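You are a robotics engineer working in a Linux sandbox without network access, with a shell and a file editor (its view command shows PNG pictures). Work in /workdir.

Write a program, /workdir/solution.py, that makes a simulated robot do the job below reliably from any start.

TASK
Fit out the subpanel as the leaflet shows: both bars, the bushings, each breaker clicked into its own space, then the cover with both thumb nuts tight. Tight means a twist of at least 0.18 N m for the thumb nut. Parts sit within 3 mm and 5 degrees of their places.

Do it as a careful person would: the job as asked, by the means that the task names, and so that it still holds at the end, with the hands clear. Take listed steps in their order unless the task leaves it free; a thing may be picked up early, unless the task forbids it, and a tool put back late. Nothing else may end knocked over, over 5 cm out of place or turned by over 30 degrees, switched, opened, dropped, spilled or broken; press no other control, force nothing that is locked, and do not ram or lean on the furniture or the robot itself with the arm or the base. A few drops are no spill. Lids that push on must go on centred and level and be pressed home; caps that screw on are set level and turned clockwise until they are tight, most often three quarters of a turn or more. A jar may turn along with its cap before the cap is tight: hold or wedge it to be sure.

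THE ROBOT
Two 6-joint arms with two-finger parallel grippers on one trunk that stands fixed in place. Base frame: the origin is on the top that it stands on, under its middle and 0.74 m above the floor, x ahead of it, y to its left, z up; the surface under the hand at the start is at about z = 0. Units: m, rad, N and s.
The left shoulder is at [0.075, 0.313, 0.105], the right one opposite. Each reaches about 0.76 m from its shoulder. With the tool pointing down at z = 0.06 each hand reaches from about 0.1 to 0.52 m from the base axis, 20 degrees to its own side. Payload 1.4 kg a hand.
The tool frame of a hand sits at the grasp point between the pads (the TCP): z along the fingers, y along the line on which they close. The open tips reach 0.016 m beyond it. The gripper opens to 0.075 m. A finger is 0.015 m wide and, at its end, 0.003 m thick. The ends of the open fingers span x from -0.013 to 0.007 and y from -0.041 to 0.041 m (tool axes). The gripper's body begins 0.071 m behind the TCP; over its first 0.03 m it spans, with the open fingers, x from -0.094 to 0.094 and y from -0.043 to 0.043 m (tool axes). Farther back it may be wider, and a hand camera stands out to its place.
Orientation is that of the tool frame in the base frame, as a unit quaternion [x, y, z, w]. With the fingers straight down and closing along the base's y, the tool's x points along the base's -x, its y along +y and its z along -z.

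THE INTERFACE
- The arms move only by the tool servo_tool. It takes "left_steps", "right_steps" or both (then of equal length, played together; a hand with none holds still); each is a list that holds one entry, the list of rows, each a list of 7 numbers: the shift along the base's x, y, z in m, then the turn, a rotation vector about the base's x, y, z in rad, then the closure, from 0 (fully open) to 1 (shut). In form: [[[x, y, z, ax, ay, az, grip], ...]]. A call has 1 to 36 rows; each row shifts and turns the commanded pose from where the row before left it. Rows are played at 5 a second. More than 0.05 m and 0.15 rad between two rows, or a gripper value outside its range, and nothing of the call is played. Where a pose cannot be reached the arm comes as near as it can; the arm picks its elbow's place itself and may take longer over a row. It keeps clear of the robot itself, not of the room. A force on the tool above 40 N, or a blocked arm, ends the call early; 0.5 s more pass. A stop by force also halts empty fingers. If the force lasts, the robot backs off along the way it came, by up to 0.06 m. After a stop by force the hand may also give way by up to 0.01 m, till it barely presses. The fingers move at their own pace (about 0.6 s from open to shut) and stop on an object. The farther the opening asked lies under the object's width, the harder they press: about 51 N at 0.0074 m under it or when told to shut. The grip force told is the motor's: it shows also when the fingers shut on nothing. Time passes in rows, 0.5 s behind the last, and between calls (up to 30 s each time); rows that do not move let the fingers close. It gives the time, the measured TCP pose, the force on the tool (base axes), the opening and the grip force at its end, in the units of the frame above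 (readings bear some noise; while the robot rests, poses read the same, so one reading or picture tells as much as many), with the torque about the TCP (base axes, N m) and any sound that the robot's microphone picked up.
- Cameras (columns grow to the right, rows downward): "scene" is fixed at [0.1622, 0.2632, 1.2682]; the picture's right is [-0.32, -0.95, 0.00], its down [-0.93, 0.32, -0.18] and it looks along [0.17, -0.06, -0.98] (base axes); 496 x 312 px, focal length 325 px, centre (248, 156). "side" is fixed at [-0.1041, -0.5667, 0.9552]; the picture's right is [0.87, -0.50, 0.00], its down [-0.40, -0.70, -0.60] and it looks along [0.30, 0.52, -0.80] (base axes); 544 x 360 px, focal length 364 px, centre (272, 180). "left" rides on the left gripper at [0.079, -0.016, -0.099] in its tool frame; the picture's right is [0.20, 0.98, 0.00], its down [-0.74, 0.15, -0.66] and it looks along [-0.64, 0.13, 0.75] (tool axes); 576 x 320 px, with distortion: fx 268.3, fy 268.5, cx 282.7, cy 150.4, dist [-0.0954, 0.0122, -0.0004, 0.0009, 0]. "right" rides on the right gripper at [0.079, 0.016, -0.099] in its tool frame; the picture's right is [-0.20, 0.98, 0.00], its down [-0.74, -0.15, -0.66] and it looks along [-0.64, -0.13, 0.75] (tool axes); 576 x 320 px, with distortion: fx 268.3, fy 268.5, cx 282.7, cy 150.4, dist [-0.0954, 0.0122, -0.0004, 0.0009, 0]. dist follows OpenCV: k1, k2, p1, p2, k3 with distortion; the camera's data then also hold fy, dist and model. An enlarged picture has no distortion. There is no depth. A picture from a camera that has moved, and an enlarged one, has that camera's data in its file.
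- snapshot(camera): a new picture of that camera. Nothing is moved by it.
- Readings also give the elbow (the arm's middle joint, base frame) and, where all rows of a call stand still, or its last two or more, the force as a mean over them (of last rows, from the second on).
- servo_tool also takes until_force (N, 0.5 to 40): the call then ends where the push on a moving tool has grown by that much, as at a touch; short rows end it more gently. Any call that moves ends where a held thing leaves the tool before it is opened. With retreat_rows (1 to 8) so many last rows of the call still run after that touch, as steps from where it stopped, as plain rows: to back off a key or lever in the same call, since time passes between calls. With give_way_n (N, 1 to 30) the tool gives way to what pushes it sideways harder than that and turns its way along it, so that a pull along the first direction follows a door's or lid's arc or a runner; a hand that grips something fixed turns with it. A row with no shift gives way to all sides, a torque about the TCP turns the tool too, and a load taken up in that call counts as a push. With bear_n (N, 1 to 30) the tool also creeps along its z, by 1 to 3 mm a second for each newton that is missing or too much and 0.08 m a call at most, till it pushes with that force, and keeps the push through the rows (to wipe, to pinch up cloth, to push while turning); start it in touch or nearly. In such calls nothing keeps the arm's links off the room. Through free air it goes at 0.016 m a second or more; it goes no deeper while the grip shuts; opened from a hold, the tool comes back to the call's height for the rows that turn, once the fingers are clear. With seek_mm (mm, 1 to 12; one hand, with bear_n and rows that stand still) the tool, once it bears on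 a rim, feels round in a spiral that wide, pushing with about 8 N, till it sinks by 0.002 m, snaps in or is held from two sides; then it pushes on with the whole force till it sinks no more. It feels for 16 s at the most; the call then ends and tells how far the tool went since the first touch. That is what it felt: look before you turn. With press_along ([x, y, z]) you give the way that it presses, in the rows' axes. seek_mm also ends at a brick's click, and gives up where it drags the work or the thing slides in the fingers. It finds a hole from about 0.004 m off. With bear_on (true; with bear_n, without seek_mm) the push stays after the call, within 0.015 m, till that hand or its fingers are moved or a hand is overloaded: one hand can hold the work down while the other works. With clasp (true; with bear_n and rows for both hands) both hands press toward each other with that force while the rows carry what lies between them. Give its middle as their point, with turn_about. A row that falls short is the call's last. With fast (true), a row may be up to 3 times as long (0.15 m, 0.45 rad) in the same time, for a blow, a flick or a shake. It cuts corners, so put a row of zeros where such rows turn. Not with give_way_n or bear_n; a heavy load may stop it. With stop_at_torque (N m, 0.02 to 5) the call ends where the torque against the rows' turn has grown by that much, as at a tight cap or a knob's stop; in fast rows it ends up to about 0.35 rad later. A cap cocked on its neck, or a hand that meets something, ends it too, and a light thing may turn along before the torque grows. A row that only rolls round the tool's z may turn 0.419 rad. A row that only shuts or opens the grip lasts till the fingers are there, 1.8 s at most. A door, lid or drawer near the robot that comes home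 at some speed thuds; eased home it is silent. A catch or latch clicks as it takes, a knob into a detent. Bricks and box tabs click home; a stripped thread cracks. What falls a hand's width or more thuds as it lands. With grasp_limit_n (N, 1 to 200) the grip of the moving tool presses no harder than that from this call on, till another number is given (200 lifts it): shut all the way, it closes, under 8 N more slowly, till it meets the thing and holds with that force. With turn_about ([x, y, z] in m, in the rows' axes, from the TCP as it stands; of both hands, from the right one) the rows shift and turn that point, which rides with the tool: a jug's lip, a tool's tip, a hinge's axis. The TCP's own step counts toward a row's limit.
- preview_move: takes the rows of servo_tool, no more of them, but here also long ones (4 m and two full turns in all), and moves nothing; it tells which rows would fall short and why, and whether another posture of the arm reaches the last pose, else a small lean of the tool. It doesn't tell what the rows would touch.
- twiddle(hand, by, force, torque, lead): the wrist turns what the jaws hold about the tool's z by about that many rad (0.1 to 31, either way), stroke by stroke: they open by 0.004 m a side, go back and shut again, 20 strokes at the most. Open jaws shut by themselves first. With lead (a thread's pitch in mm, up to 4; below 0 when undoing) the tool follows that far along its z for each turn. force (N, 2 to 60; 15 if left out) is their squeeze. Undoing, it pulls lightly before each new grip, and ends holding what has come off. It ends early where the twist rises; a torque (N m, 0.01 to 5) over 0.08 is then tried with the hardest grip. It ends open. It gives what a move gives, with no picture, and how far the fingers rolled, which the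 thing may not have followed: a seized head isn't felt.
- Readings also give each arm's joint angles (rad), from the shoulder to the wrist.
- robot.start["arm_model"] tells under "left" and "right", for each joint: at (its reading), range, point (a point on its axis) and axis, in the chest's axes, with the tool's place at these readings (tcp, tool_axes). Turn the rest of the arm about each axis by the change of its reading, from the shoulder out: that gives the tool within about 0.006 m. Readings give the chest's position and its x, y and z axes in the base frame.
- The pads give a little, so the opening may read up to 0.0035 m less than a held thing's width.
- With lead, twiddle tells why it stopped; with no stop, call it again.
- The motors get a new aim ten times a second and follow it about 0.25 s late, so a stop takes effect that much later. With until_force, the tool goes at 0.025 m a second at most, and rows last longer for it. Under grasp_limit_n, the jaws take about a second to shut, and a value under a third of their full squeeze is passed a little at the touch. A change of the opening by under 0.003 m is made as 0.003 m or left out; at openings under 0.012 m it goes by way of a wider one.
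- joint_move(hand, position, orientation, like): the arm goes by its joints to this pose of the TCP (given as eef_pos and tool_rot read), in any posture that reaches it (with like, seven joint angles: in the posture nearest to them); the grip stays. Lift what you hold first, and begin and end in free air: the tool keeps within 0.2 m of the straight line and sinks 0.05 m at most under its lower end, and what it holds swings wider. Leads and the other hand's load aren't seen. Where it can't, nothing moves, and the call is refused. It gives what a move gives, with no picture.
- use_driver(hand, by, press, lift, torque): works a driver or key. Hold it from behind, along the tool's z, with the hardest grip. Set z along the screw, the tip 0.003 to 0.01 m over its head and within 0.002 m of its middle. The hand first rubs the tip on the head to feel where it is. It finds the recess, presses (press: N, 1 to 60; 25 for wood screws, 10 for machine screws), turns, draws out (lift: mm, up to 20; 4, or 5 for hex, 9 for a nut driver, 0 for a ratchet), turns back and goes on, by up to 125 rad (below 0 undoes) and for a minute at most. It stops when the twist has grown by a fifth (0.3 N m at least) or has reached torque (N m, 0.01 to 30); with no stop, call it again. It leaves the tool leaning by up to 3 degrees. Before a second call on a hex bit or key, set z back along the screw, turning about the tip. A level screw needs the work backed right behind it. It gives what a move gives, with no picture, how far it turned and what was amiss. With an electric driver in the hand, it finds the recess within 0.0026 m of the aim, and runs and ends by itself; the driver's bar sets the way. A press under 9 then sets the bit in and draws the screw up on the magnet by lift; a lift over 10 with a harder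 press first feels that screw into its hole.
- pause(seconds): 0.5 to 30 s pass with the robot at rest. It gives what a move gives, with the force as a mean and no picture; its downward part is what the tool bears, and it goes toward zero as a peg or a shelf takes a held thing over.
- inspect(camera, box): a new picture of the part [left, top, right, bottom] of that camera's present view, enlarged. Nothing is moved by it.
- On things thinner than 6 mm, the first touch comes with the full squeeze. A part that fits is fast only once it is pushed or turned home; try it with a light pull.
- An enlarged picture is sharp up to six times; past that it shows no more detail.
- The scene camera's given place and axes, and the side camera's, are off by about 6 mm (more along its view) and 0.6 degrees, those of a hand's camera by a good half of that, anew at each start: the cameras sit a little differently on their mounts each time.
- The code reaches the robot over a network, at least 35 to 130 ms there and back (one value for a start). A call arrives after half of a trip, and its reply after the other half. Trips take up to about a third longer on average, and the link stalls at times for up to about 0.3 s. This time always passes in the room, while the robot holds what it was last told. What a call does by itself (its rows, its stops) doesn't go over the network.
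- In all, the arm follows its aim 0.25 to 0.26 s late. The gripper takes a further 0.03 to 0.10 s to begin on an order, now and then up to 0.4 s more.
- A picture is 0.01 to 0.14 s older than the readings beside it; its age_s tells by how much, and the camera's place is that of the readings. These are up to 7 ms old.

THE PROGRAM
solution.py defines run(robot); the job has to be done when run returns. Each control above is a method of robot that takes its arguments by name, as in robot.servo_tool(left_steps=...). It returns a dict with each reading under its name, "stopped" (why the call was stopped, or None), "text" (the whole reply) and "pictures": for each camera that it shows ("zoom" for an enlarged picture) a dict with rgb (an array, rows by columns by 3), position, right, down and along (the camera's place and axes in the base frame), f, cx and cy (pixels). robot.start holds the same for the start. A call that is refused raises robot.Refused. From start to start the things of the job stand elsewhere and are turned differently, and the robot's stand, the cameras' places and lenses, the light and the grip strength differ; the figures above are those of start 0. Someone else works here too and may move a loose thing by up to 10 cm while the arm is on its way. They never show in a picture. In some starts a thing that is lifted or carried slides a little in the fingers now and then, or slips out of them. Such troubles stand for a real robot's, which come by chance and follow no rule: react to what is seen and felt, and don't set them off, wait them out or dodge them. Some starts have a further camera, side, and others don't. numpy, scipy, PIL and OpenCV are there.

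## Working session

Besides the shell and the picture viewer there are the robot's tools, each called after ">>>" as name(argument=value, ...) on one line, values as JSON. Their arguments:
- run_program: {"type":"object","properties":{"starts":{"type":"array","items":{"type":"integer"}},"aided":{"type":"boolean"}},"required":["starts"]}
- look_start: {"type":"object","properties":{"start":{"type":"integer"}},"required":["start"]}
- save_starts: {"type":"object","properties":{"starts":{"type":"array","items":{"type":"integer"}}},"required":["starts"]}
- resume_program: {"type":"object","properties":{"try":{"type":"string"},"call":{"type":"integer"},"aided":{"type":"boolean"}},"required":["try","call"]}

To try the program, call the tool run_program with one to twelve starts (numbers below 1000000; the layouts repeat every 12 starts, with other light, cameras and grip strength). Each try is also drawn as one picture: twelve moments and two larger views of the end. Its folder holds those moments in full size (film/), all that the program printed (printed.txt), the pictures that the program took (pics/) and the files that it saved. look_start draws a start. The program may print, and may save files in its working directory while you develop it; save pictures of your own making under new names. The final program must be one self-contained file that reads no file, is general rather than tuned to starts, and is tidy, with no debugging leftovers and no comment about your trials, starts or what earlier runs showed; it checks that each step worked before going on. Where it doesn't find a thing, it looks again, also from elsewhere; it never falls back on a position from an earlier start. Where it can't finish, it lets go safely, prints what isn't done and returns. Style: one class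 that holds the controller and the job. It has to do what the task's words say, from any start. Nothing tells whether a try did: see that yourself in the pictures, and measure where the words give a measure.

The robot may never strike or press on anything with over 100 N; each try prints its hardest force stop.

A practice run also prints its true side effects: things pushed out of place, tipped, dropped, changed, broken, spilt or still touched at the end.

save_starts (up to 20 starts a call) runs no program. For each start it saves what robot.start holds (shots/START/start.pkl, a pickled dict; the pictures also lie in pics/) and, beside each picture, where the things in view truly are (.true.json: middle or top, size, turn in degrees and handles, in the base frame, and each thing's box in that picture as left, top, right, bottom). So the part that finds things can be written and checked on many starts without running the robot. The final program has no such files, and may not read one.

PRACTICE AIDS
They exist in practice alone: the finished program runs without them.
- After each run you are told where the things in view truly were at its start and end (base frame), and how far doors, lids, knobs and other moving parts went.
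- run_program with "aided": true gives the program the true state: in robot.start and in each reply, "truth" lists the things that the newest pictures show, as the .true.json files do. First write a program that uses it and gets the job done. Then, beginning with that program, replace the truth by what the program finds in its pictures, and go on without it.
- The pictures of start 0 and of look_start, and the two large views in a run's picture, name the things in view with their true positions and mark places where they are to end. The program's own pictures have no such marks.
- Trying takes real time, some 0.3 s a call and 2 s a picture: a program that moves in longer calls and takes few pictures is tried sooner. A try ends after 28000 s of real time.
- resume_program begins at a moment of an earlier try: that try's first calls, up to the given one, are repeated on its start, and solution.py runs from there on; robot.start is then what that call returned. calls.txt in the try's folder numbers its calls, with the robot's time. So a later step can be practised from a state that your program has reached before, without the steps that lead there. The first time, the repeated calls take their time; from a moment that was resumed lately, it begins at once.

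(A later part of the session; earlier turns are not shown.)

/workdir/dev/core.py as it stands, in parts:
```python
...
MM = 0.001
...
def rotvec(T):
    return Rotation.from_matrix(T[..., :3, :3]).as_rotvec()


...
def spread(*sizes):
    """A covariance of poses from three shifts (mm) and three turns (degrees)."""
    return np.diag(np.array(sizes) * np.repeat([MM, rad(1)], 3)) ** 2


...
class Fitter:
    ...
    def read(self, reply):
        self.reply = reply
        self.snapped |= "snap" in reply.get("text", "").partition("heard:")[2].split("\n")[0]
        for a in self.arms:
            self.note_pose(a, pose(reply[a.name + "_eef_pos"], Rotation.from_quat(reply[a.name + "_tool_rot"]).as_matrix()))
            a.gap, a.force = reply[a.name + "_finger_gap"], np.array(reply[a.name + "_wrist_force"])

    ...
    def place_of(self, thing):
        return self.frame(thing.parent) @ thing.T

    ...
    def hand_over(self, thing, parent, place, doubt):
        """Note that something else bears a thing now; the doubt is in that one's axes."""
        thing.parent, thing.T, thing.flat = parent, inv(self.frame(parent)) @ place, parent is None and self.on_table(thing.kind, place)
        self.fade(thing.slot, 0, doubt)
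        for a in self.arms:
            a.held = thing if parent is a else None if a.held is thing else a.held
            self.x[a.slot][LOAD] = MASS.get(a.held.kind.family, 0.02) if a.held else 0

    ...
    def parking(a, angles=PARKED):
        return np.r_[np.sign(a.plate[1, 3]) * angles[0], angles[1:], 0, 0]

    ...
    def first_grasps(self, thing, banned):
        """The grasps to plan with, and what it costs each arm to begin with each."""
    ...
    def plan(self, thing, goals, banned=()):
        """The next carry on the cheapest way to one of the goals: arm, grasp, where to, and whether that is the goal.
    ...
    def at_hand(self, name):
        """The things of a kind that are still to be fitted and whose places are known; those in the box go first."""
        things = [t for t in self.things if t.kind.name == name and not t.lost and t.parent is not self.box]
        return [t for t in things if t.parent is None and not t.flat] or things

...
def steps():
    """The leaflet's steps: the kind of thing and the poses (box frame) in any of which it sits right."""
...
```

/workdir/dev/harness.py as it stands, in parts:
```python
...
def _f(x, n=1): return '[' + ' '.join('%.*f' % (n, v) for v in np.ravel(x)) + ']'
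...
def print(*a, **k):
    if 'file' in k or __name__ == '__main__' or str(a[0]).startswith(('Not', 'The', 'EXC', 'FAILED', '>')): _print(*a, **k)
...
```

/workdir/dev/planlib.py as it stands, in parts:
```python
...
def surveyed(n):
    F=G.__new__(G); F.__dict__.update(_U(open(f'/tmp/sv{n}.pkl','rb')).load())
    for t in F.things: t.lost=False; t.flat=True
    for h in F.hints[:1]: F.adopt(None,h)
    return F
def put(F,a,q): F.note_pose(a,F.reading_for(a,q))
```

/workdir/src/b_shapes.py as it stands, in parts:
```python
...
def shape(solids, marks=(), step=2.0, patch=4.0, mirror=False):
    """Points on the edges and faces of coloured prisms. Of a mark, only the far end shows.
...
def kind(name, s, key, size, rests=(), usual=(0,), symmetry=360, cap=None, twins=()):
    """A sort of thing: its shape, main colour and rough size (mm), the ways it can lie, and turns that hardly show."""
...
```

```bash
cd /workdir; cat src/h_job.py | tail -n +331
```

```text
    def empty_hands(self):
        for a in self.arms:
            if a.held:
                self.set_aside(a)

    def fetch(self, name, seats):
        """Get a thing of a kind into a hand, held so that it can go into one of its seats (box frame)."""
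        for _ in range(14):
            goals, held = [self.box.T @ seat for seat in seats], [a.held for a in self.arms if a.held]
            plans = [self.plan(t, goals, self.banned) for t in held or self.at_hand(name)]
            carry = min(filter(None, plans), key=lambda c: c.cost, default=None)
            if carry is None and held:
                self.set_aside(held[0].parent)
            elif carry is None:
                if not any(self.shift(t) for t in self.at_hand(name) if self.out_of_grasp(t)):
                    self.banned.clear()
                    raise RuntimeError(f"no way was found to fetch a {name}")
            elif held or self.take(carry.arm, carry.thing, carry.grasp):
                if carry.final:
                    return carry.arm, inv(self.box.T) @ carry.place
                self.put_down(carry.arm, carry.place)
        raise RuntimeError(f"the {name} did not get into a fitting grasp")

    # ------------------------------------------------------------ fitting things into the box

    def held_at(self, a, seat, height, aside=(0, 0)):
        """The tool pose that holds a thing some height over its seat, and aside from it (mm)."""
        return self.box.T @ mm(*aside, height) @ seat @ inv(a.held.T)

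    def fitted(self, name, seat):
        """The thing that was let go in a seat, if any."""
        return next((t for t in self.things if t.kind.name == name and t.parent is self.box and distance(t.seat, seat)[0] < 0.01), None)

    def misfit(self, thing, seat):
        """How far a thing is from a seat: shift (mm, box axes) and turn (degrees)."""
        T = inv(self.box.T) @ self.place_of(thing)
        return (T[:3, 3] - seat[:3, 3]) / MM, np.degrees(rotvec(T @ inv(seat)))

    def sight(self, a):
        """See the box and the thing in the hand in one picture."""
        v = self.picture(a)
        self.observe(v, self.box)
        self.look_at_load(a, v)

    def line_up(self, a, seat, entry):
        """Bring the thing in a hand to just over where it starts to enter its seat, clear of a neighbour."""
        aside = np.array([0, -5 if a.held.kind.cap else 0])
        lowest = self.held_at(a, seat, self.held_short(a.held.kind, a.held.grasp) / MM)
        self.banned.append((a, lowest))
        self.travel(a, self.over(a, self.held_at(a, seat, entry, aside), 0.025, a.gap), onward=[self.nearest(a, lowest)])
        self.banned.pop()
        self.sight(a)
        self.settle(a, self.held_at(a, seat, entry + 7, aside / 2), 2 * MM, 2, until_force=20)
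        self.settle(a, self.held_at(a, seat, entry + 3.5), 1.2 * MM, 2)

    def feel_height(self, a, error):
        """Learn from a touch that the thing in a hand is so much (mm) higher than was thought."""
        H = np.zeros((1, len(self.x)))
        H[0, a.held.slot][:3] = self.tool(a)[2, :3]
        self.loosen(a.held, spread(1, 0, 1, 0, 0, 0))
        self.sight(a)
        self.learn(H, np.array([error * MM]), H @ self.P @ H.T + (0.7 * MM) ** 2)

    def enter(self, a, seat, entry, height):
        """Lower the thing in a hand to a height (mm) over its seat; where it catches at the entry, try a little aside."""
        for aside in NUDGES:
            self.sight(a)
            self.settle(a, self.held_at(a, seat, entry + 2.7, aside), 0.6 * MM, 4)
            for force in (8, 10):
                self.glide(a, self.held_at(a, seat, height - 1, aside), 0.015, until_force=force)
                reached = self.misfit(a.held, seat)[0][2]
                if reached < height + 2:
                    return
            if reached < entry - 6:
                return
            if a.held.kind.family in ("bar", "nut") and aside is NUDGES[0]:
                self.feel_height(a, entry - reached)
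            self.settle(a, self.held_at(a, seat, entry + 3), 1.5 * MM, 3)
        self.distrust(a.held)
        raise RuntimeError(f"the {a.held.kind.name} does not go in")

    def press(self, a, force):
        """Press straight down up to a force or a snap, and ease off again. Tells whether it snapped."""
        for _ in range(12):
            stopped = self.play(a, [shifted(a.read, -2.5 * MM * UP)])
            if stopped or self.snapped or a.force[2] > force:
                break
        for _ in range(3):
            if a.force[2] > 5:
                self.play(a, [shifted(a.read, a.force[2] / 3.2 * MM * UP)])
        return self.snapped

    def sits(self, a, thing, depth=0.0):
        """See whether a thing that was let go sits in its seat, or a nut at least some mm down its post."""
        v = self.picture(a)
        self.observe(v, self.box)
        seen = self.observe(v, thing).seen
        shift, angles = self.misfit(thing, thing.seat)
        if thing.kind.name == "nut":
            shift[2], angles[2] = max(shift[2] + depth, 0), 0
        return bool(seen) and norm(shift) < 2.2 and norm(angles) < 3.5

    def sits_on_second_look(self, thing, depth=0.0):
        """See the same from another side and more closely. None if the thing does not show there."""
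        self.fade(thing.slot, 1, spread(1.5, 1.5, 1.5, 2, 2, 2))
        for v in self.look_over(self.place_of(thing)[:3, 3]):
            if self.observe(self.picture(v.source, self.corners_of(thing, 0.02)), thing).seen:
                return self.sits(v.source, thing, depth)

    def push_home(self, thing):
        """Press a thing down into its seat with fingertips. Tells by which arm."""
        options = [(touch.cost + strain, a, touch) for a in self.arms
                   for touch, strain in self.best_ways(a, thing, self.box.T @ mm(z=2) @ thing.seat, touches)]
        if not options:
            raise RuntimeError(f"there is no room to press the {thing.kind.name} home")
        _, a, touch = min(options, key=lambda option: option[0])

        def tips(height):
            return self.box.T @ mm(z=height) @ thing.seat @ touch.G

        self.banned.append((a, tips(2)))
        self.hover(a, tips(2), touch.opening)
        self.sits(a, thing)
        self.settle(a, tips(self.misfit(thing, thing.seat)[0][2] + 6), 1.5 * MM, 3, until_force=20)
        self.glide(a, tips(-1), 0.015, until_force=15)
        self.press(a, 15)
        self.hand_over(thing, self.box, self.box.T @ thing.seat, spread(0.7, 0.7, 4, 3, 3, 1))
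        self.rise(a)
        return a

    def install(self, a, seat):
        """Fit the thing in a hand into its seat and let go of it."""
        thing, k = a.held, a.held.kind
        entry, short = ENTRY[k.family], self.held_short(k, thing.grasp) / MM
        self.line_up(a, seat, entry)
        self.snapped = False
        self.enter(a, seat, entry, short + (k.name == "nut"))
        if not short and k.name != "nut" and not self.press(a, 33 if k.cap else 15) and k.cap:
            self.distrust(thing)
            self.rise(a, 0.02)
            raise RuntimeError(f"the {k.name} did not click in")
        thing.seat, thing.arm = seat, a
        self.hand_over(thing, self.box, self.box.T @ mm(z=short / 2) @ seat, spread(0.7, 0.7, 1.5 + short / 2, 1.5, 1.5, 1))
        self.let_go(a, thing.grasp)

    def make_sure(self, thing):
        """Check a thing that was just fitted, also from another side. What sits wrongly counts as loose again."""
        k, done = thing.kind, self.sits(thing.arm, thing)
        for _ in range(2):
            if not done and k.name == "bushing" and norm(self.misfit(thing, thing.seat)[0][:2]) < 3:
                done = self.sits(self.push_home(thing), thing)
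        if not done and not k.cap:
            done = self.sits_on_second_look(thing)
            if not done:
                self.hand_over(thing, None, self.place_of(thing), spread(*[2] * 6))
                if done is None:
                    self.lose(thing)
                raise RuntimeError(f"the {k.name} does not sit right")

    # ------------------------------------------------------------ screwing

    def stroke(self, nut, seat, grasp):
        """The arm that can turn a nut farthest at a time, the nut's pose in mid-stroke and half the stroke (degrees)."""
        places = seat @ rz(np.arange(0, 540, 6))
        costs = np.array([self.strain(a, nut, self.box.T @ places, [grasp])[:, 0] for a in self.arms])
        for half in range(13, 2, -1):
            sums = np.lib.stride_tricks.sliding_window_view(costs, 2 * half + 1, axis=1).sum(2)
            if np.isfinite(sums.min()):
                n, i = np.unravel_index(sums.argmin(), sums.shape)
                return self.arms[n], places[i + half], 6 * half
        raise RuntimeError("there is no room to turn the nut")

    def roll(self, a, centre, grasp, to, step, **options):
        """Turn a grasp about a nut's axis to some angle, in steps (degrees). Tells why it was stopped, if it was."""
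        now = np.degrees(rotvec(inv(self.box.T @ centre) @ self.tool(a) @ inv(grasp.G))[2])
        tools = self.box.T @ centre @ rz(np.linspace(now, to, int(abs(to - now) / step) + 2)) @ grasp.G
        origin, *poses = [self.reading_at(a, T) for T in tools]
        return self.play(a, poses, origin, **options)

    def screw(self, nut):
        """Run a nut down its post with a light grip, and tighten it with the hardest one."""
        seat, grasp = mm(z=-THREAD) @ nut.seat, min(nut.kind.grasps, key=lambda g: g.fitting)
        a, centre, half = self.stroke(nut, seat, grasp)
        self.hover(a, self.box.T @ centre @ rz(half) @ grasp.G, grasp.opening)
        self.observe(self.picture(a), self.box)
        T = self.box.T @ centre @ rz(half) @ grasp.G
        self.settle(a, shifted(T, 0.022 * UP), 1.5 * MM, 3)
        self.settle(a, shifted(T, 0.003 * UP), 1.5 * MM, 2, until_force=15)
        turned, firm, hard = 0, 0, False
        while firm < 2 and turned < 10 * 360:
            self.settle(a, T, 1.5 * MM, 2)
            self.set_fingers(a, 0.0 if hard else grasp.width - 0.004)
            if hard:
                stopped = self.roll(a, centre, grasp, max(half - 64, -half), 2, stop_at_torque=0.32 if turned < 8 * 360 else 0.24)
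            else:
                stopped = self.roll(a, centre, grasp, -half, 13, stop_at_torque=0.12, fast=True)
            firm = firm + 1 if hard and stopped and "torque" in stopped else 0
            turned += 60 if hard or stopped else 2 * half
            hard = bool(stopped) or turned > 6 * 360 and not hard
            self.set_fingers(a, grasp.opening)
            self.roll(a, centre, grasp, half, 13, fast=True)
        self.hand_over(nut, self.box, self.box.T @ mm(z=1) @ seat, spread(0.5, 0.5, 3, 1, 1, 1))
        self.rise(a)
        if firm < 2 or not (self.sits(a, nut, THREAD) or self.sits_on_second_look(nut, THREAD)):
            raise RuntimeError("the nut is not tight")

    # ------------------------------------------------------------ the job

    def recover(self):
        """Get the hands up and clear after a step has gone wrong. From now on things may lie any way up."""
        self.troubled = True
        for a in self.arms:
            if a.astray:
                self.aim_anew(a)
            if not self.holds(a) and a.gap > a.opening + 1.5 * MM:
                self.set_fingers(a, min(a.gap + 0.012, OPEN))
            room, lowest = self.room(a, self.posture(a)[None], a.gap)
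            if room[0] < 0.005 or lowest[0] < 0.07:
                self.glide(a, forward(a.base, self.nearest(a, shifted(self.tool(a), 0.03 * UP))))

    def persist(self, what, work, *arguments):
        """Try a piece of work until it is done. Tells whether it was."""
        self.banned, deadline = [], self.reply["time_s"] + PATIENCE
        for attempt in range(20):
            if self.reply["time_s"] > deadline:
                break
            try:
                if attempt:
                    self.recover()
                work(*arguments)
                return True
            except (RuntimeError, np.linalg.LinAlgError, self.robot.Refused) as trouble:
                print(f"{what}: {str(trouble)[:110]}")
        return False

    def prepare(self):
        self.survey(STOCK)
        if self.box is None:
            raise RuntimeError("the box was not found")
        near = min(self.arms, key=lambda a: abs(a.base[1, 3] - self.box.T[1, 3]))
        self.calibrate(self.other(near), 6)
        self.calibrate(near, 8)
        self.busy = True
        for t in self.things:
            t.lost |= t.kind.name == "leaflet"  # It is found anew, now that the scene camera's seat is known.
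        self.survey(STOCK)
        self.follow_hints(STOCK)
        self.persist("getting at the things", self.shift_out)

    def fit_out(self, name, seats):
        thing = self.fitted(name, seats[0])
        if thing is None:
            self.survey([name])
            self.follow_hints([name])
            self.sweep(name)
            self.things = [t for t in self.things if not t.lost]
            self.install(*self.fetch(name, seats))
        else:
            self.hover(thing.arm, self.box.T @ thing.seat @ thing.grasp.G, thing.grasp.opening)
        self.make_sure(self.fitted(name, seats[0]))
        if name == "nut":
            self.screw(self.fitted(name, seats[0]))

    def withdraw(self):
        """Put down what the hands still hold, and swing the arms clear."""
        self.empty_hands()
        for a in self.arms:
            self.travel(a, self.parking(a), alone=True)

    def work(self):
        tasks = [("finding the things", self.prepare)] + [(f"fitting the {name}", self.fit_out, name, seats) for name, seats in steps()]
        while tasks and self.persist(*tasks[0]):
            tasks.pop(0)
        self.persist("withdrawing", self.withdraw)
        print("Not done: " + ", ".join(task[0] for task in tasks) if tasks else "The subpanel is fitted out.")


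ENTRY = {"bar": 10, "bushing": RIM - NOTCH_SEAT, "breaker": 11, "cover": POST_TOP - RIM, "nut": POST_TOP - RIM - 2 - THREAD}
NUDGES = [[0, 0], [0, 0], [1.2, 0], [-1.2, 0], [0, -1.2], [0, 1.2], [1.7, 1.7], [-1.7, -1.7], [1.7, -1.7], [-1.7, 1.7]]
PATIENCE = 1500
SLIDE = spread(3, 0.1, 3, 0.3, 7, 0.3)


def steps():
    """The leaflet's steps: the kind of thing and the poses (box frame) in any of which it sits right."""
    def either_way(T):
        return [T @ rz(90), T @ rz(-90)]
    found = [("neutral bar", either_way(mm(BAR_X, BAR_Y, BAR_SEAT))), ("ground bar", either_way(mm(BAR_X, -BAR_Y, BAR_SEAT)))]
    found += [("bushing", either_way(mm(WALL_X, y, NOTCH_SEAT))) for y in NOTCHES]
    left = 4 * PITCH
    for colour in BREAKERS:
        width = PITCH * (2 if colour == "orange" else 1)
        found.append((colour + " breaker", [mm(RAIL_X, left - width / 2, RAIL_TOP)]))
        left -= width
    return found + [("cover", [mm(z=RIM)])] + [("nut", [mm(POST_X, y, RIM + 2 + THREAD) @ rz(yaw) for yaw in range(0, 360, 45)])
                                                for y in (POST_Y, -POST_Y)]


def run(robot):
    Fitter(robot).work()
```

```bash
cd /workdir/dev; cat t_plan.py; cat planlib.py; cat rs.py; cat full.py; ls /tmp/sv*.pkl
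```

```text
exec(open('/workdir/dev/planlib.py').read())
if __name__=='__main__':
  for st in map(int,sys.argv[1:]):
    F=surveyed(st); t1=time.time(); out=[]; tp=0; F.rng=np.random.default_rng(0); F.banned=[]
    for t in F.things: t.flat=True
    for a in F.arms: put(F,a,F.parking(a))
    def go(a,T,gap):
        b=F.other(a); put(F,b,F.parking(b)); a.gap=gap; q=F.over(a,T,HOVER,gap)
        try: F.route(a,q,gap)
        except RuntimeError as e: out.append('NOWAY')
        put(F,a,q); return F.leeway(a,F.nearest(a,T)[None],gap)[0]/MM
    for name,seats in steps():
        goals=[F.box.T@s for s in seats]; opts=F.at_hand(name)
        if not opts: out.append(name+' NONE'); continue
        s=''.join(w[:2] for w in name.split())+':'
        for _ in range(5):
            t=time.time(); cs=[c for c in(F.plan(th,goals) for th in opts) if c]; tp+=time.time()-t
            if not cs: s+='NOPLAN'+_f(F.place_of(opts[0])[:2,3]/MM,0); F.hand_over(opts[0],F.box,goals[0],spread(*[1]*6)); break
            c=min(cs,key=lambda c:c.cost); th=c.thing; opts=[th]; a=c.arm; g=c.grasp; lean=lambda T:'%.0f'%np.degrees(np.arccos(np.clip(-T[2,2],-1,1)))
            s+='%s%d%s(%s>%s)'%(a.name[0],g.axis,'*%.1f'%g.cost if g.odd else '',lean(th.T@g.pick),lean(c.place@g.G))
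            l=go(a,th.T@g.pick,g.opening); F.hand_over(th,a,F.tool(a)@inv(g.G),spread(*[1]*6)); th.grasp=g
            l=min(l,go(a,shifted(c.place,(F.held_short(th.kind,g) if c.final else 0)*UP)@g.G,g.width)); F.hand_over(th,F.box if c.final else None,c.place,spread(*[1]*6)); a.gap=g.opening
            if l<6: s+='*L%.0f'%l
            if c.final: break
        out.append(s)
    print(st,'plan %.0f all %.0f'%(tp,time.time()-t1),' '.join(o for o in out if '*' in o or 'NO' in o),flush=True)
# offline: plan and route the whole job kinematically from the surveys of t_surv.py
exec(open('/workdir/dev/rawlib.py').read())
class G(Fitter):
    def held_back(s,a,Q): return None
def surveyed(n):
    F=G.__new__(G); F.__dict__.update(_U(open(f'/tmp/sv{n}.pkl','rb')).load())
    for t in F.things: t.lost=False; t.flat=True
    for h in F.hints[:1]: F.adopt(None,h)
    return F
def put(F,a,q): F.note_pose(a,F.reading_for(a,q))
def body(F):
    todo = [s for s in steps() if not F.fitted(s[0], s[1][0])][:STATES[_START][1]]
    for name, seats in todo:
        if not F.persist('fitting the ' + name, F.fit_out, name, seats): print('FAILED', name); break
    F.persist('withdrawing', F.withdraw)
STATES = {1000: ('048_start1000/state_602', 1), 2006: ('048_start2006/state_907', 1)}
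def run(robot): guarded(body, robot, '/workdir/runs/%s.pkl' % STATES[_START][0])
def body(F):
    persist = F.persist; failed = []
    def go_on(what, work, *args):
        if what.startswith('tight') and failed and 'nut' in failed[-1] or what.endswith('nut') and any('cover' in f for f in failed): return True
        if not persist(what, work, *args):
            print('FAILED', what); failed.append(what)
            if any(a.held for a in F.arms): persist('withdraw', F.withdraw)
        return True
    F.persist = go_on
    try: F.work()
    finally: del F.persist; F.cal()
def run(robot): guarded(body,robot)
/tmp/sv0.pkl
/tmp/sv1.pkl
/tmp/sv10.pkl
/tmp/sv11.pkl
/tmp/sv13.pkl
/tmp/sv15.pkl
/tmp/sv18.pkl
/tmp/sv2.pkl
/tmp/sv20.pkl
/tmp/sv23.pkl
/tmp/sv26.pkl
/tmp/sv3.pkl
/tmp/sv31.pkl
/tmp/sv4.pkl
/tmp/sv5.pkl
/tmp/sv6.pkl
/tmp/sv7.pkl
/tmp/sv8.pkl
/tmp/sv9.pkl
```

```bash
cd /workdir; cat src/a_base.py; cat dev/rawlib.py
```

```text
"""Fit out a subpanel with two arms: bars, bushings, breakers, cover and thumb nuts."""
import re
from contextlib import suppress
from functools import partial
from itertools import islice
from types import SimpleNamespace as NS

import cv2
import numpy as np
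from scipy.optimize import least_squares
from scipy.spatial.transform import Rotation

cv2.setNumThreads(1)
inv, norm, rad = np.linalg.inv, np.linalg.norm, np.radians
MM = 0.001
HANDS = ("left", "right")
UP = np.array([0.0, 0.0, 1.0])


# ---------------------------------------------------------------- rigid motions

def rot(vector):
    return cv2.Rodrigues(np.asarray(vector, float))[0]


def rotvec(T):
    return Rotation.from_matrix(T[..., :3, :3]).as_rotvec()


def pose(p=(0, 0, 0), R=None):
    T = np.eye(4)
    T[:3, 3] = p
    if R is not None:
        T[:3, :3] = R
    return T


def turn(axis, angle):
    """Rotation about x, y or z (0, 1, 2) as 4 x 4; the angle may be an array."""
    angle = np.asarray(angle, float)
    T = np.zeros(angle.shape + (4, 4))
    i, j = (axis + 1) % 3, (axis + 2) % 3
    T[..., axis, axis] = T[..., 3, 3] = 1
    T[..., i, i] = T[..., j, j] = np.cos(angle)
    T[..., j, i] = np.sin(angle)
    T[..., i, j] = -T[..., j, i]
    return T


def rx(degrees):
    return turn(0, rad(degrees))


def ry(degrees):
    return turn(1, rad(degrees))


def rz(degrees):
    return turn(2, rad(degrees))


def mm(x=0, y=0, z=0):
    return pose(np.array([x, y, z]) * MM)


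def twist(x):
    return pose(x[:3], rot(x[3:6]))


def untwist(T):
    return np.r_[T[:3, 3], rotvec(T)]


def apply(T, points):
    return points @ np.swapaxes(T[..., :3, :3], -1, -2) + (T[:3, 3] if T.ndim == 2 else T[..., None, :3, 3])


def shifted(T, shift):
    T = T.copy()
    T[..., :3, 3] += shift
    return T


def distance(A, B):
    """Shift (m) and turn (degrees) between two poses."""
    return norm(A[:3, 3] - B[:3, 3]), np.degrees(norm(rotvec(inv(A) @ B)))


def between(A, B, share):
    return pose(A[:3, 3] + share * (B[:3, 3] - A[:3, 3]), rot(share * rotvec(B @ inv(A))) @ A[:3, :3])


def spread(*sizes):
    """A covariance of poses from three shifts (mm) and three turns (degrees)."""
    return np.diag(np.array(sizes) * np.repeat([MM, rad(1)], 3)) ** 2


# ---------------------------------------------------------------- the arm

SHOULDER_OUT, SHOULDER_UP = 0.02, 0.105
UPPER_ARM, FOREARM, FOREARM_BEND, WRIST_LINK = 0.264, 0.25224, 0.2402, 0.074
WRIST_TO_TCP = np.array([0.044, 0.0, 0.1663])
JOINT_LOW = np.array([-2.58, -1.536, 0.035, -1.536, -1.536, -2.059])
JOINT_HIGH = np.array([2.58, 2.059, 3.054, 1.536, 1.536, 2.059])
DOWN, RAISED, PARKED = ry(180), (-0.2, 1.5, 1.3), (2.2, 0.4, 0.92, 1.3)


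def links(base, q):
    """Frames of the six links for joint angles q (..., 6); the last one is the tool."""
    q = np.asarray(q, float)
    steps = ((2, q[..., 0], (0, 0, 0)),
             (1, q[..., 1], (SHOULDER_OUT, 0, SHOULDER_UP)),
             (1, q[..., 2] - FOREARM_BEND, (0, 0, UPPER_ARM)),
             (1, q[..., 3] + FOREARM_BEND, (0, 0, FOREARM)),
             (0, q[..., 4], (0, 0, WRIST_LINK)),
             (2, q[..., 5], (0, 0, 0)))
    frames, T = [], base
    for axis, angle, offset in steps:
        T = T @ pose(offset) @ turn(axis, angle)
        frames.append(T)
    return frames + [T @ pose(WRIST_TO_TCP)]


def forward(base, q):
    return links(base, q)[-1]


def upper_limits(elbow):
    """The wrist bends down the less, the straighter the elbow is."""
    return JOINT_HIGH - np.multiply.outer(0.07 / (np.maximum(elbow, 0.45) - 0.1), np.eye(6)[3])


def inverse(base, T, offsets=0):
    """Joint angles for tool poses T, and how far (rad) they stay from the limits."""
    T = inv(base) @ T
    R = T[..., :3, :3]
    x, y, z = np.moveaxis(T[..., :3, 3] - R @ WRIST_TO_TCP, -1, 0)
    q1 = np.arctan2(y, x)
    c, s = np.cos(q1), np.sin(q1)
    across = c[..., None] * R[..., 1, :] - s[..., None] * R[..., 0, :]
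    pitch = np.arctan2(c * R[..., 0, 2] + s * R[..., 1, 2], R[..., 2, 2]) % (2 * np.pi)
    out = np.hypot(x, y) - SHOULDER_OUT - WRIST_LINK * np.sin(pitch)
    up = z - SHOULDER_UP - WRIST_LINK * np.cos(pitch)
    cosine = (out ** 2 + up ** 2 - UPPER_ARM ** 2 - FOREARM ** 2) / (2 * UPPER_ARM * FOREARM)
    elbow = np.arccos(np.clip(cosine, -1, 1))
    q2 = np.arctan2(out, up) - np.arctan2(FOREARM * np.sin(elbow), UPPER_ARM + FOREARM * np.cos(elbow))
    q3 = elbow + FOREARM_BEND
    q = np.stack([q1, q2, q3, pitch - q2 - q3, -np.arcsin(np.clip(across[..., 2], -1, 1)),
                  np.arctan2(across[..., 0], across[..., 1])], -1)
    margin = np.minimum(q - offsets - JOINT_LOW, upper_limits(q3) - q + offsets).min(-1)
    return q, np.minimum(margin, (0.97 - cosine) * 2)


# What is learnt about an arm: its joints' offsets and give, its base's error, the error that is left, the camera's seat, the load.
OFFSETS, GIVE, BASE, LOCAL, MOUNT, LOAD = slice(0, 6), slice(6, 10), slice(10, 16), slice(16, 22), slice(22, 28), 28
LOCAL_SPREAD = spread(0.6, 0.6, 0.6, 0.25, 0.25, 0.25)
ARM_GUESS = np.r_[np.zeros(6), rad([0.06, 0.14, 0.35, 0.5]), 0, 0, 0, 0, rad(-0.9), np.zeros(14)]
ARM_DOUBT = np.diag(np.r_[rad([1.0, 1.0, 1.0, 3.0, 1.6, 1.6, 0.04, 0.07, 0.2, 0.2]) ** 2, np.diag(spread(20, 15, 10, 0.6, 0.7, 0.2)),
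                          np.diag(LOCAL_SPREAD), np.diag(spread(3, 3, 6, 0.3, 0.3, 0.3)), 0])


def bend(base, q, learnt):
    """How far (rad) the joints truly stand from their readings."""
    frames = links(base, q)
    at = [T[..., :3, 3] for T in frames]
    masses = [(1, (at[1] + at[2]) / 2, 1.2), (2, (at[2] + at[3]) / 2, 1.0), (3, at[4], 0.5),
              (4, at[5] + 0.066 * frames[5][..., :3, 2], 0.9), (4, at[6], learnt[LOAD])]
    angles = np.zeros(np.shape(q)) + learnt[OFFSETS]
    for joint, axis, give in zip((1, 2, 3, 4), (1, 1, 1, 0), learnt[GIVE]):
        arm = sum(mass * (centre - at[joint]) for link, centre, mass in masses if link >= joint)
        angles[..., joint] += give * 9.8 * (arm[..., 0] * frames[joint][..., 1, axis] - arm[..., 1] * frames[joint][..., 0, axis])
    return angles


def true_tool(base, q, learnt):
    """Where the tool truly is when the joints read q."""
    return forward(base @ twist(learnt[BASE]), q + bend(base, q, learnt)) @ twist(learnt[LOCAL])


def rates(function, x):
    """How the values of a function change with each of its arguments."""
    return np.array([function(x + step) - function(x) for step in 1e-5 * np.eye(len(x))]).T / 1e-5
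import sys,glob; sys.path.insert(0,'/workdir'); sys.path.insert(0,'/workdir/dev')
exec(open('/workdir/dev/core.py').read()); exec(open('/workdir/dev/harness.py').read())
import mont
def raw(path):
    d=_U(open(path,'rb')).load(); v=view(dict(rgb=cv2.imdecode(d['jpg'],1),f=d['f'],cx=d['c'][0]+.5,cy=d['c'][1]+.5),d['T']); v.blind=cv2.imdecode(d['blind'],0); v.d=NS(**d); return v
def draw(v,items,scale=1,col=(0,255,0)):
    im=cv2.resize(v.rgb[...,::-1],None,fx=scale,fy=scale,interpolation=cv2.INTER_CUBIC)
    for s,T in items:
        for u in pixels(v,apply(T,s.edge[seen_edges(v,s,T)])): cv2.circle(im,tuple(np.round(((u+.5)*scale-.5)*8).astype(int)),5,col,-1,cv2.LINE_AA,3)
    return im
class _R:
    Refused=KeyError; truth=None; calls=0
def state(run,call=None):
    n,s=run.split('_'); ps=sorted(glob.glob(f'/workdir/runs/{int(n):03d}_start{s}/state_*.pkl'),key=lambda p:int(p.split('_')[-1][:-4]))
    if call=='all': return [int(p.split('_')[-1][:-4]) for p in ps]
    F=Fitter.__new__(Fitter); F.__dict__.update(_U(open([p for p in ps if p.endswith(f'_{call}.pkl')][0],'rb')).load()); F.robot=_R(); return F
def pic(run,call):
    n,s=run.split('_'); return raw(f'/workdir/runs/{int(n):03d}_start{s}/raw/{call}.pkl')
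def moves(run):
    n,s=run.split('_'); f=open(f'/workdir/runs/{int(n):03d}_start{s}/moves.pkl','rb'); calls=[int(l.split()[0]) for l in open(f'/workdir/runs/{int(n):03d}_start{s}/log.txt') if '   mv ' in l]
    return {c:NS(**dict(zip('name r0 P read force stop o'.split(),pickle.load(f)))) for c in calls}
def why(F,a,Q,gap,skip=None,lim=0.012):
    frames,b=links(a.base,Q),F.other(a); local,needs=hand_points(a.name,gap); points,bodies=apply(frames[6],local),capsules(frames); o={'leeway':F.leeway(a,Q,gap,F.parking(b))}
    if a.held and a.held is not skip:
        skin=apply(a.held.T,a.held.kind.skin); S=apply(frames[6],skin); points,needs=np.concatenate([points,S],1),np.r_[needs,0.02*norm(skin,axis=1)]
    o['table']=3*(points[...,2]-needs).min(1); o['slats']=(F.over_slats(points)-needs).min(1)
    for i,(s,T,e) in enumerate(F.obstacles(skip)):
        nm=next((k.name for k in KINDS.values() if k.shape is s),'foot')+str(i); o[nm]=clearance([(s,T,e)],points,needs,0.025)
        if o[nm][0]<lim: d=clearance([(s,T,e)],points[0][:,None],np.zeros(1),0.03); j=d.argmin(); print('   ',nm,'nearest tool point',_f(apply(inv(frames[6][0]),points[0,j])/MM,0),'at %.1f'%(d[j]/MM),'in thing',_f(apply(inv(T),points[0,j])/MM,0))
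    return {k:_f(v/MM) for k,v in o.items() if v.min()<lim}
```

```bash
cd /workdir/dev; export OMP_NUM_THREADS=1 OPENBLAS_NUM_THREADS=1; (timeout 560 python3 t_plan.py 0 1 2 3 4 5 > /tmp/tp_a.txt 2>&1 &) ; timeout 560 python3 t_plan.py 6 7 8 9 10 11 > /tmp/tp_b.txt 2>&1; sleep 20; cat /tmp/tp_a.txt /tmp/tp_b.txt
```

```text
0 plan 31 all 37 whbr:r2*1.4(16>16)r0(42>48)l0(18>18) blbr:r2*1.4(14>14)r0(30>60)l0(12>12) yebr:NOPLAN[406 40]
1 plan 18 all 25 blbr:r0(30>60)*L-1l0(12>12) whbr:l2*1.5(19>19)l0(42>48)r0(18>18)
2 plan 37 all 44 neba:r1*1.9(11>3)r1(0>0) orbr:r2*1.6(39>39)r0(42>48)r0(0>0) blbr:r2*1.5(26>26)r0(42>48)r0(6>6) yebr:r2*1.4(28>28)r0(36>54)r0(6>6) yebr:r2*1.4(27>27)r0(30>60)r0(6>6)
3 plan 42 all 49 yebr:l2*1.4(15>15)r0(30>60)l0(12>12) yebr:l2*1.8(7>7)l0(30>60)l0(0>0) whbr:l2*1.5(9>9)r0(42>48)l0(6>6)
4 plan 21 all 26 bu:r0(15>15)*L4 yebr:r2*1.4(41>41)r0(42>48)r0(6>6) whbr:r2*1.4(39>39)r0(42>48)r0(6>6)
6 plan 25 all 31 bu:r0(15>15)*L5 orbr:r2*1.6(34>33)r0(48>42)r0(6>6) yebr:r2*1.4(35>35)r0(42>48)r0(0>0)
7 plan 21 all 27 bu:r0(20>20)*L5 yebr:r2*1.4(19>19)r0(42>48)r0(6>6)
8 plan 35 all 40 neba:l1*1.8(46>46)l1(10>10) grba:l1*1.6(47>47)l1(0>0) orbr:l0(36>54)*L3l0(12>12) yebr:l2*1.5(1>0)l0(30>60)l0(6>6) yebr:l2*1.7(38>38)l0(30>60)l0(6>6)
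9 plan 32 all 38 grba:r1*1.7(37>37)r1(10>10) bu:r0(20>20)*L6 yebr:r2*1.5(11>11)r0(30>60)r0(6>6) whbr:r2*1.4(42>42)r0(42>48)r0(6>6)
10 plan 25 all 31 grba:r1*1.8(47>46)r1(0>0) bu:r0(10>10)*L-3 bu:r1(10>10)*L3 whbr:r2*1.5(18>18)r0(30>60)r0(6>6) whbr:r2*1.4(28>28)r0(42>48)r0(6>6) nu:NOPLAN[106 -364]
11 plan 12 all 18 bu:l1(30>30)*L3 orbr:l2*1.3(26>26)l0(42>48)l0(6>6)
```

```bash
cd /workdir/dev; export OMP_NUM_THREADS=1 OPENBLAS_NUM_THREADS=1; cat /tmp/tp_a.txt | tail -1; cat > x15.py <<'E'
exec(open('/workdir/dev/planlib.py').read())
F=surveyed(0); F.rng=np.random.default_rng(0); F.banned=[]
for a in F.arms: put(F,a,F.parking(a))
for t in F.things: print(t.kind.name,_f(F.place_of(t)[:3,3]/MM,0),_f(np.degrees(rotvec(F.place_of(t))),0))
for t in F.at_hand('yellow breaker'):
    g,b=F.first_grasps(t,[]); print(_f(t.T[:3,3]/MM,0),b.min(1),len(g))
E
python3 x15.py; grep -c . /workdir/runs/058_start312/log.txt; grep -E "TAKE|PUT|POKE|DRAG|TROUBLE" /workdir/runs/058_start312/log.txt | cut -c1-150 | head -50
```

```text
4 plan 21 all 26 bu:r0(15>15)*L4 yebr:r2*1.4(41>41)r0(42>48)r0(6>6) whbr:r2*1.4(39>39)r0(42>48)r0(6>6)
leaflet [690 60 0] [0 0 3]
box [308 145 0] [-0 -0 0]
carton [690 -356 0] [0 0 171]
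yellow breaker [214 -155 12] [-14 120 -120]
yellow breaker [281 -398 12] [-17 118 -118]
white breaker [493 -296 12] [-73 62 -62]
white breaker [541 33 12] [-54 -89 89]
orange breaker [408 -198 25] [-84 40 -40]
blue breaker [121 15 12] [-87 28 -28]
yellow breaker [406 40 12] [-68 71 -71]
bushing [447 177 -0] [-0 -0 87]
bushing [419 331 -0] [-0 -0 32]
bushing [646 499 -0] [0 -0 -177]
ground bar [607 419 -0] [-0 -0 69]
neutral bar [502 294 -0] [-0 -0 85]
nut [517 -68 -0] [0 0 -3]
nut [112 -189 0] [-0 -0 -0]
cover [365 542 8] [2 0 -6]
[214 -155 12] [   inf 0.0415] 78
[281 -398 12] [   inf 0.0434] 78
[406 40 12] [0.2414    inf] 84
1623
  70   122 TAKE neutral bar left axis 1  lean 0 [488 298 -0]
 108   182 TAKE ground bar left axis 1  lean 33 [595 422 -0]
 119   199 PUT [520 370 0]
 129   211 TAKE ground bar left axis 1  lean 10 [524 371 0]
 167   248 TAKE bushing left axis 1  lean 0 [406 336 -0]
 204   291 TAKE bushing left axis 1  lean 10 [433 181 -0]
 236   330 TAKE bushing left axis 1  lean 40 [634 502 -0]
 246   346 PUT [480 310 0]
 254   356 TAKE bushing left axis 1  lean 10 [481 310 0]
 287   389 TAKE orange breaker right axis 0  lean 0 [391 -194 25]
 298   406 PUT [351 -77 25]
 306   417 TAKE orange breaker right axis 0  lean 36 [351 -76 25]
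 317   428 PUT [300 -90 0]
 325   442 TAKE orange breaker left axis 0  lean 12 [300 -89 0]
 330   460 !! TROUBLE fitting the orange breaker RuntimeError('the orange breaker is not where it was')
 348   489 TAKE orange breaker left axis 0  lean 6 [259 -42 -0]
 384   524 TAKE yellow breaker right axis 0  lean 30 [198 -149 12]
 393   541 PUT [240 -110 0]
 401   555 TAKE yellow breaker left axis 0  lean 12 [239 -108 0]
 441   606 TAKE white breaker right axis 2 odd lean 20 [475 -292 12]
 453   633 PUT [474 -190 12]
 461   648 TAKE white breaker right axis 0  lean 42 [474 -191 12]
 472   666 PUT [240 -110 0]
 480   678 TAKE white breaker left axis 0  lean 12 [240 -110 0]
 518   731 TAKE blue breaker right axis 2 odd lean 8 [106 21 12]
 530   758 PUT [136 -66 12]
 537   768 TAKE blue breaker right axis 0  lean 30 [136 -65 12]
 547   781 PUT [160 -90 0]
 555   794 TAKE blue breaker left axis 0  lean 6 [160 -88 0]
 595   844 TAKE yellow breaker right axis 0  lean 30 [262 -393 12]
 606   862 PUT [240 -110 0]
 614   876 TAKE yellow breaker left axis 0  lean 12 [240 -109 0]
 654   926 TAKE yellow breaker left axis 0 odd lean 9 [391 45 12]
 668   948 PUT [136 -66 12]
 675   958 TAKE yellow breaker right axis 0  lean 30 [135 -67 12]
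 686   982 PUT [160 -90 0]
 694   995 TAKE yellow breaker left axis 0  lean 12 [159 -88 0]
 735  1047 TAKE white breaker left axis 0  lean 36 [526 36 12]
 748  1066 PUT [360 -110 0]
 756  1079 TAKE white breaker right axis 0  lean 18 [361 -110 0]
 801  1135 TAKE cover left axis 0  lean 8 [353 546 10]
 835  1171 TAKE nut right axis 1  lean 40 [502 -64 0]
 848  1192 PUT [480 90 0]
 857  1201 TAKE nut left axis 1  lean 0 [480 90 0]
 965  1385 TAKE nut right axis 1  lean 0 [96 -183 0]
```

```bash
cd /workdir/dev; export OMP_NUM_THREADS=1 OPENBLAS_NUM_THREADS=1; cat /tmp/tp_a.txt | tail -1; cat > x15.py <<'E'
exec(open('/workdir/dev/planlib.py').read())
F=surveyed(0); F.rng=np.random.default_rng(0); F.banned=[]
for a in F.arms: put(F,a,F.parking(a))
S=steps(); th=F.at_hand('yellow breaker')[2]
for name,seats in S[:10]:
    t=[t for t in F.at_hand(name) if t is not th]
    if t: F.hand_over(t[0],F.box,F.box.T@seats[0],spread(*[1]*6))
print(S[10][0])
for mode in (0,1):
  if mode: F.spare_reach=lambda a,q: np.ones(np.shape(q)[:-1])
  for i in range(3):
    t=time.time(); c=F.plan(th,[F.box.T@S[10][1][0]]); print(mode,c and (c.arm.name,c.grasp.axis,c.grasp.odd,round(c.cost,2),_f(c.place[:3,3]/MM,0)),time.time()-t)
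E
python3 x15.py
```

```text
5 plan 35 all 41 grba:l1*1.8(17>16)r1(10>10) yebr:r2*1.4(36>36)r0(42>48)r0(6>6) yebr:r2*1.4(37>37)r0(42>48)r0(6>6) whbr:r2*1.7(45>45)r0(42>48)r0(6>6)
yellow breaker
0 ('left', 0, True, np.float64(7.18), '[231 -82 12]') 2.1986348628997803
0 None 0.6491808891296387
0 ('left', 0, True, np.float64(7.09), '[116 -51 12]') 1.96403169631958
1 None 0.6266279220581055
1 None 0.6450099945068359
1 ('left', 0, True, np.float64(7.04), '[116 -51 12]') 2.1150784492492676
```

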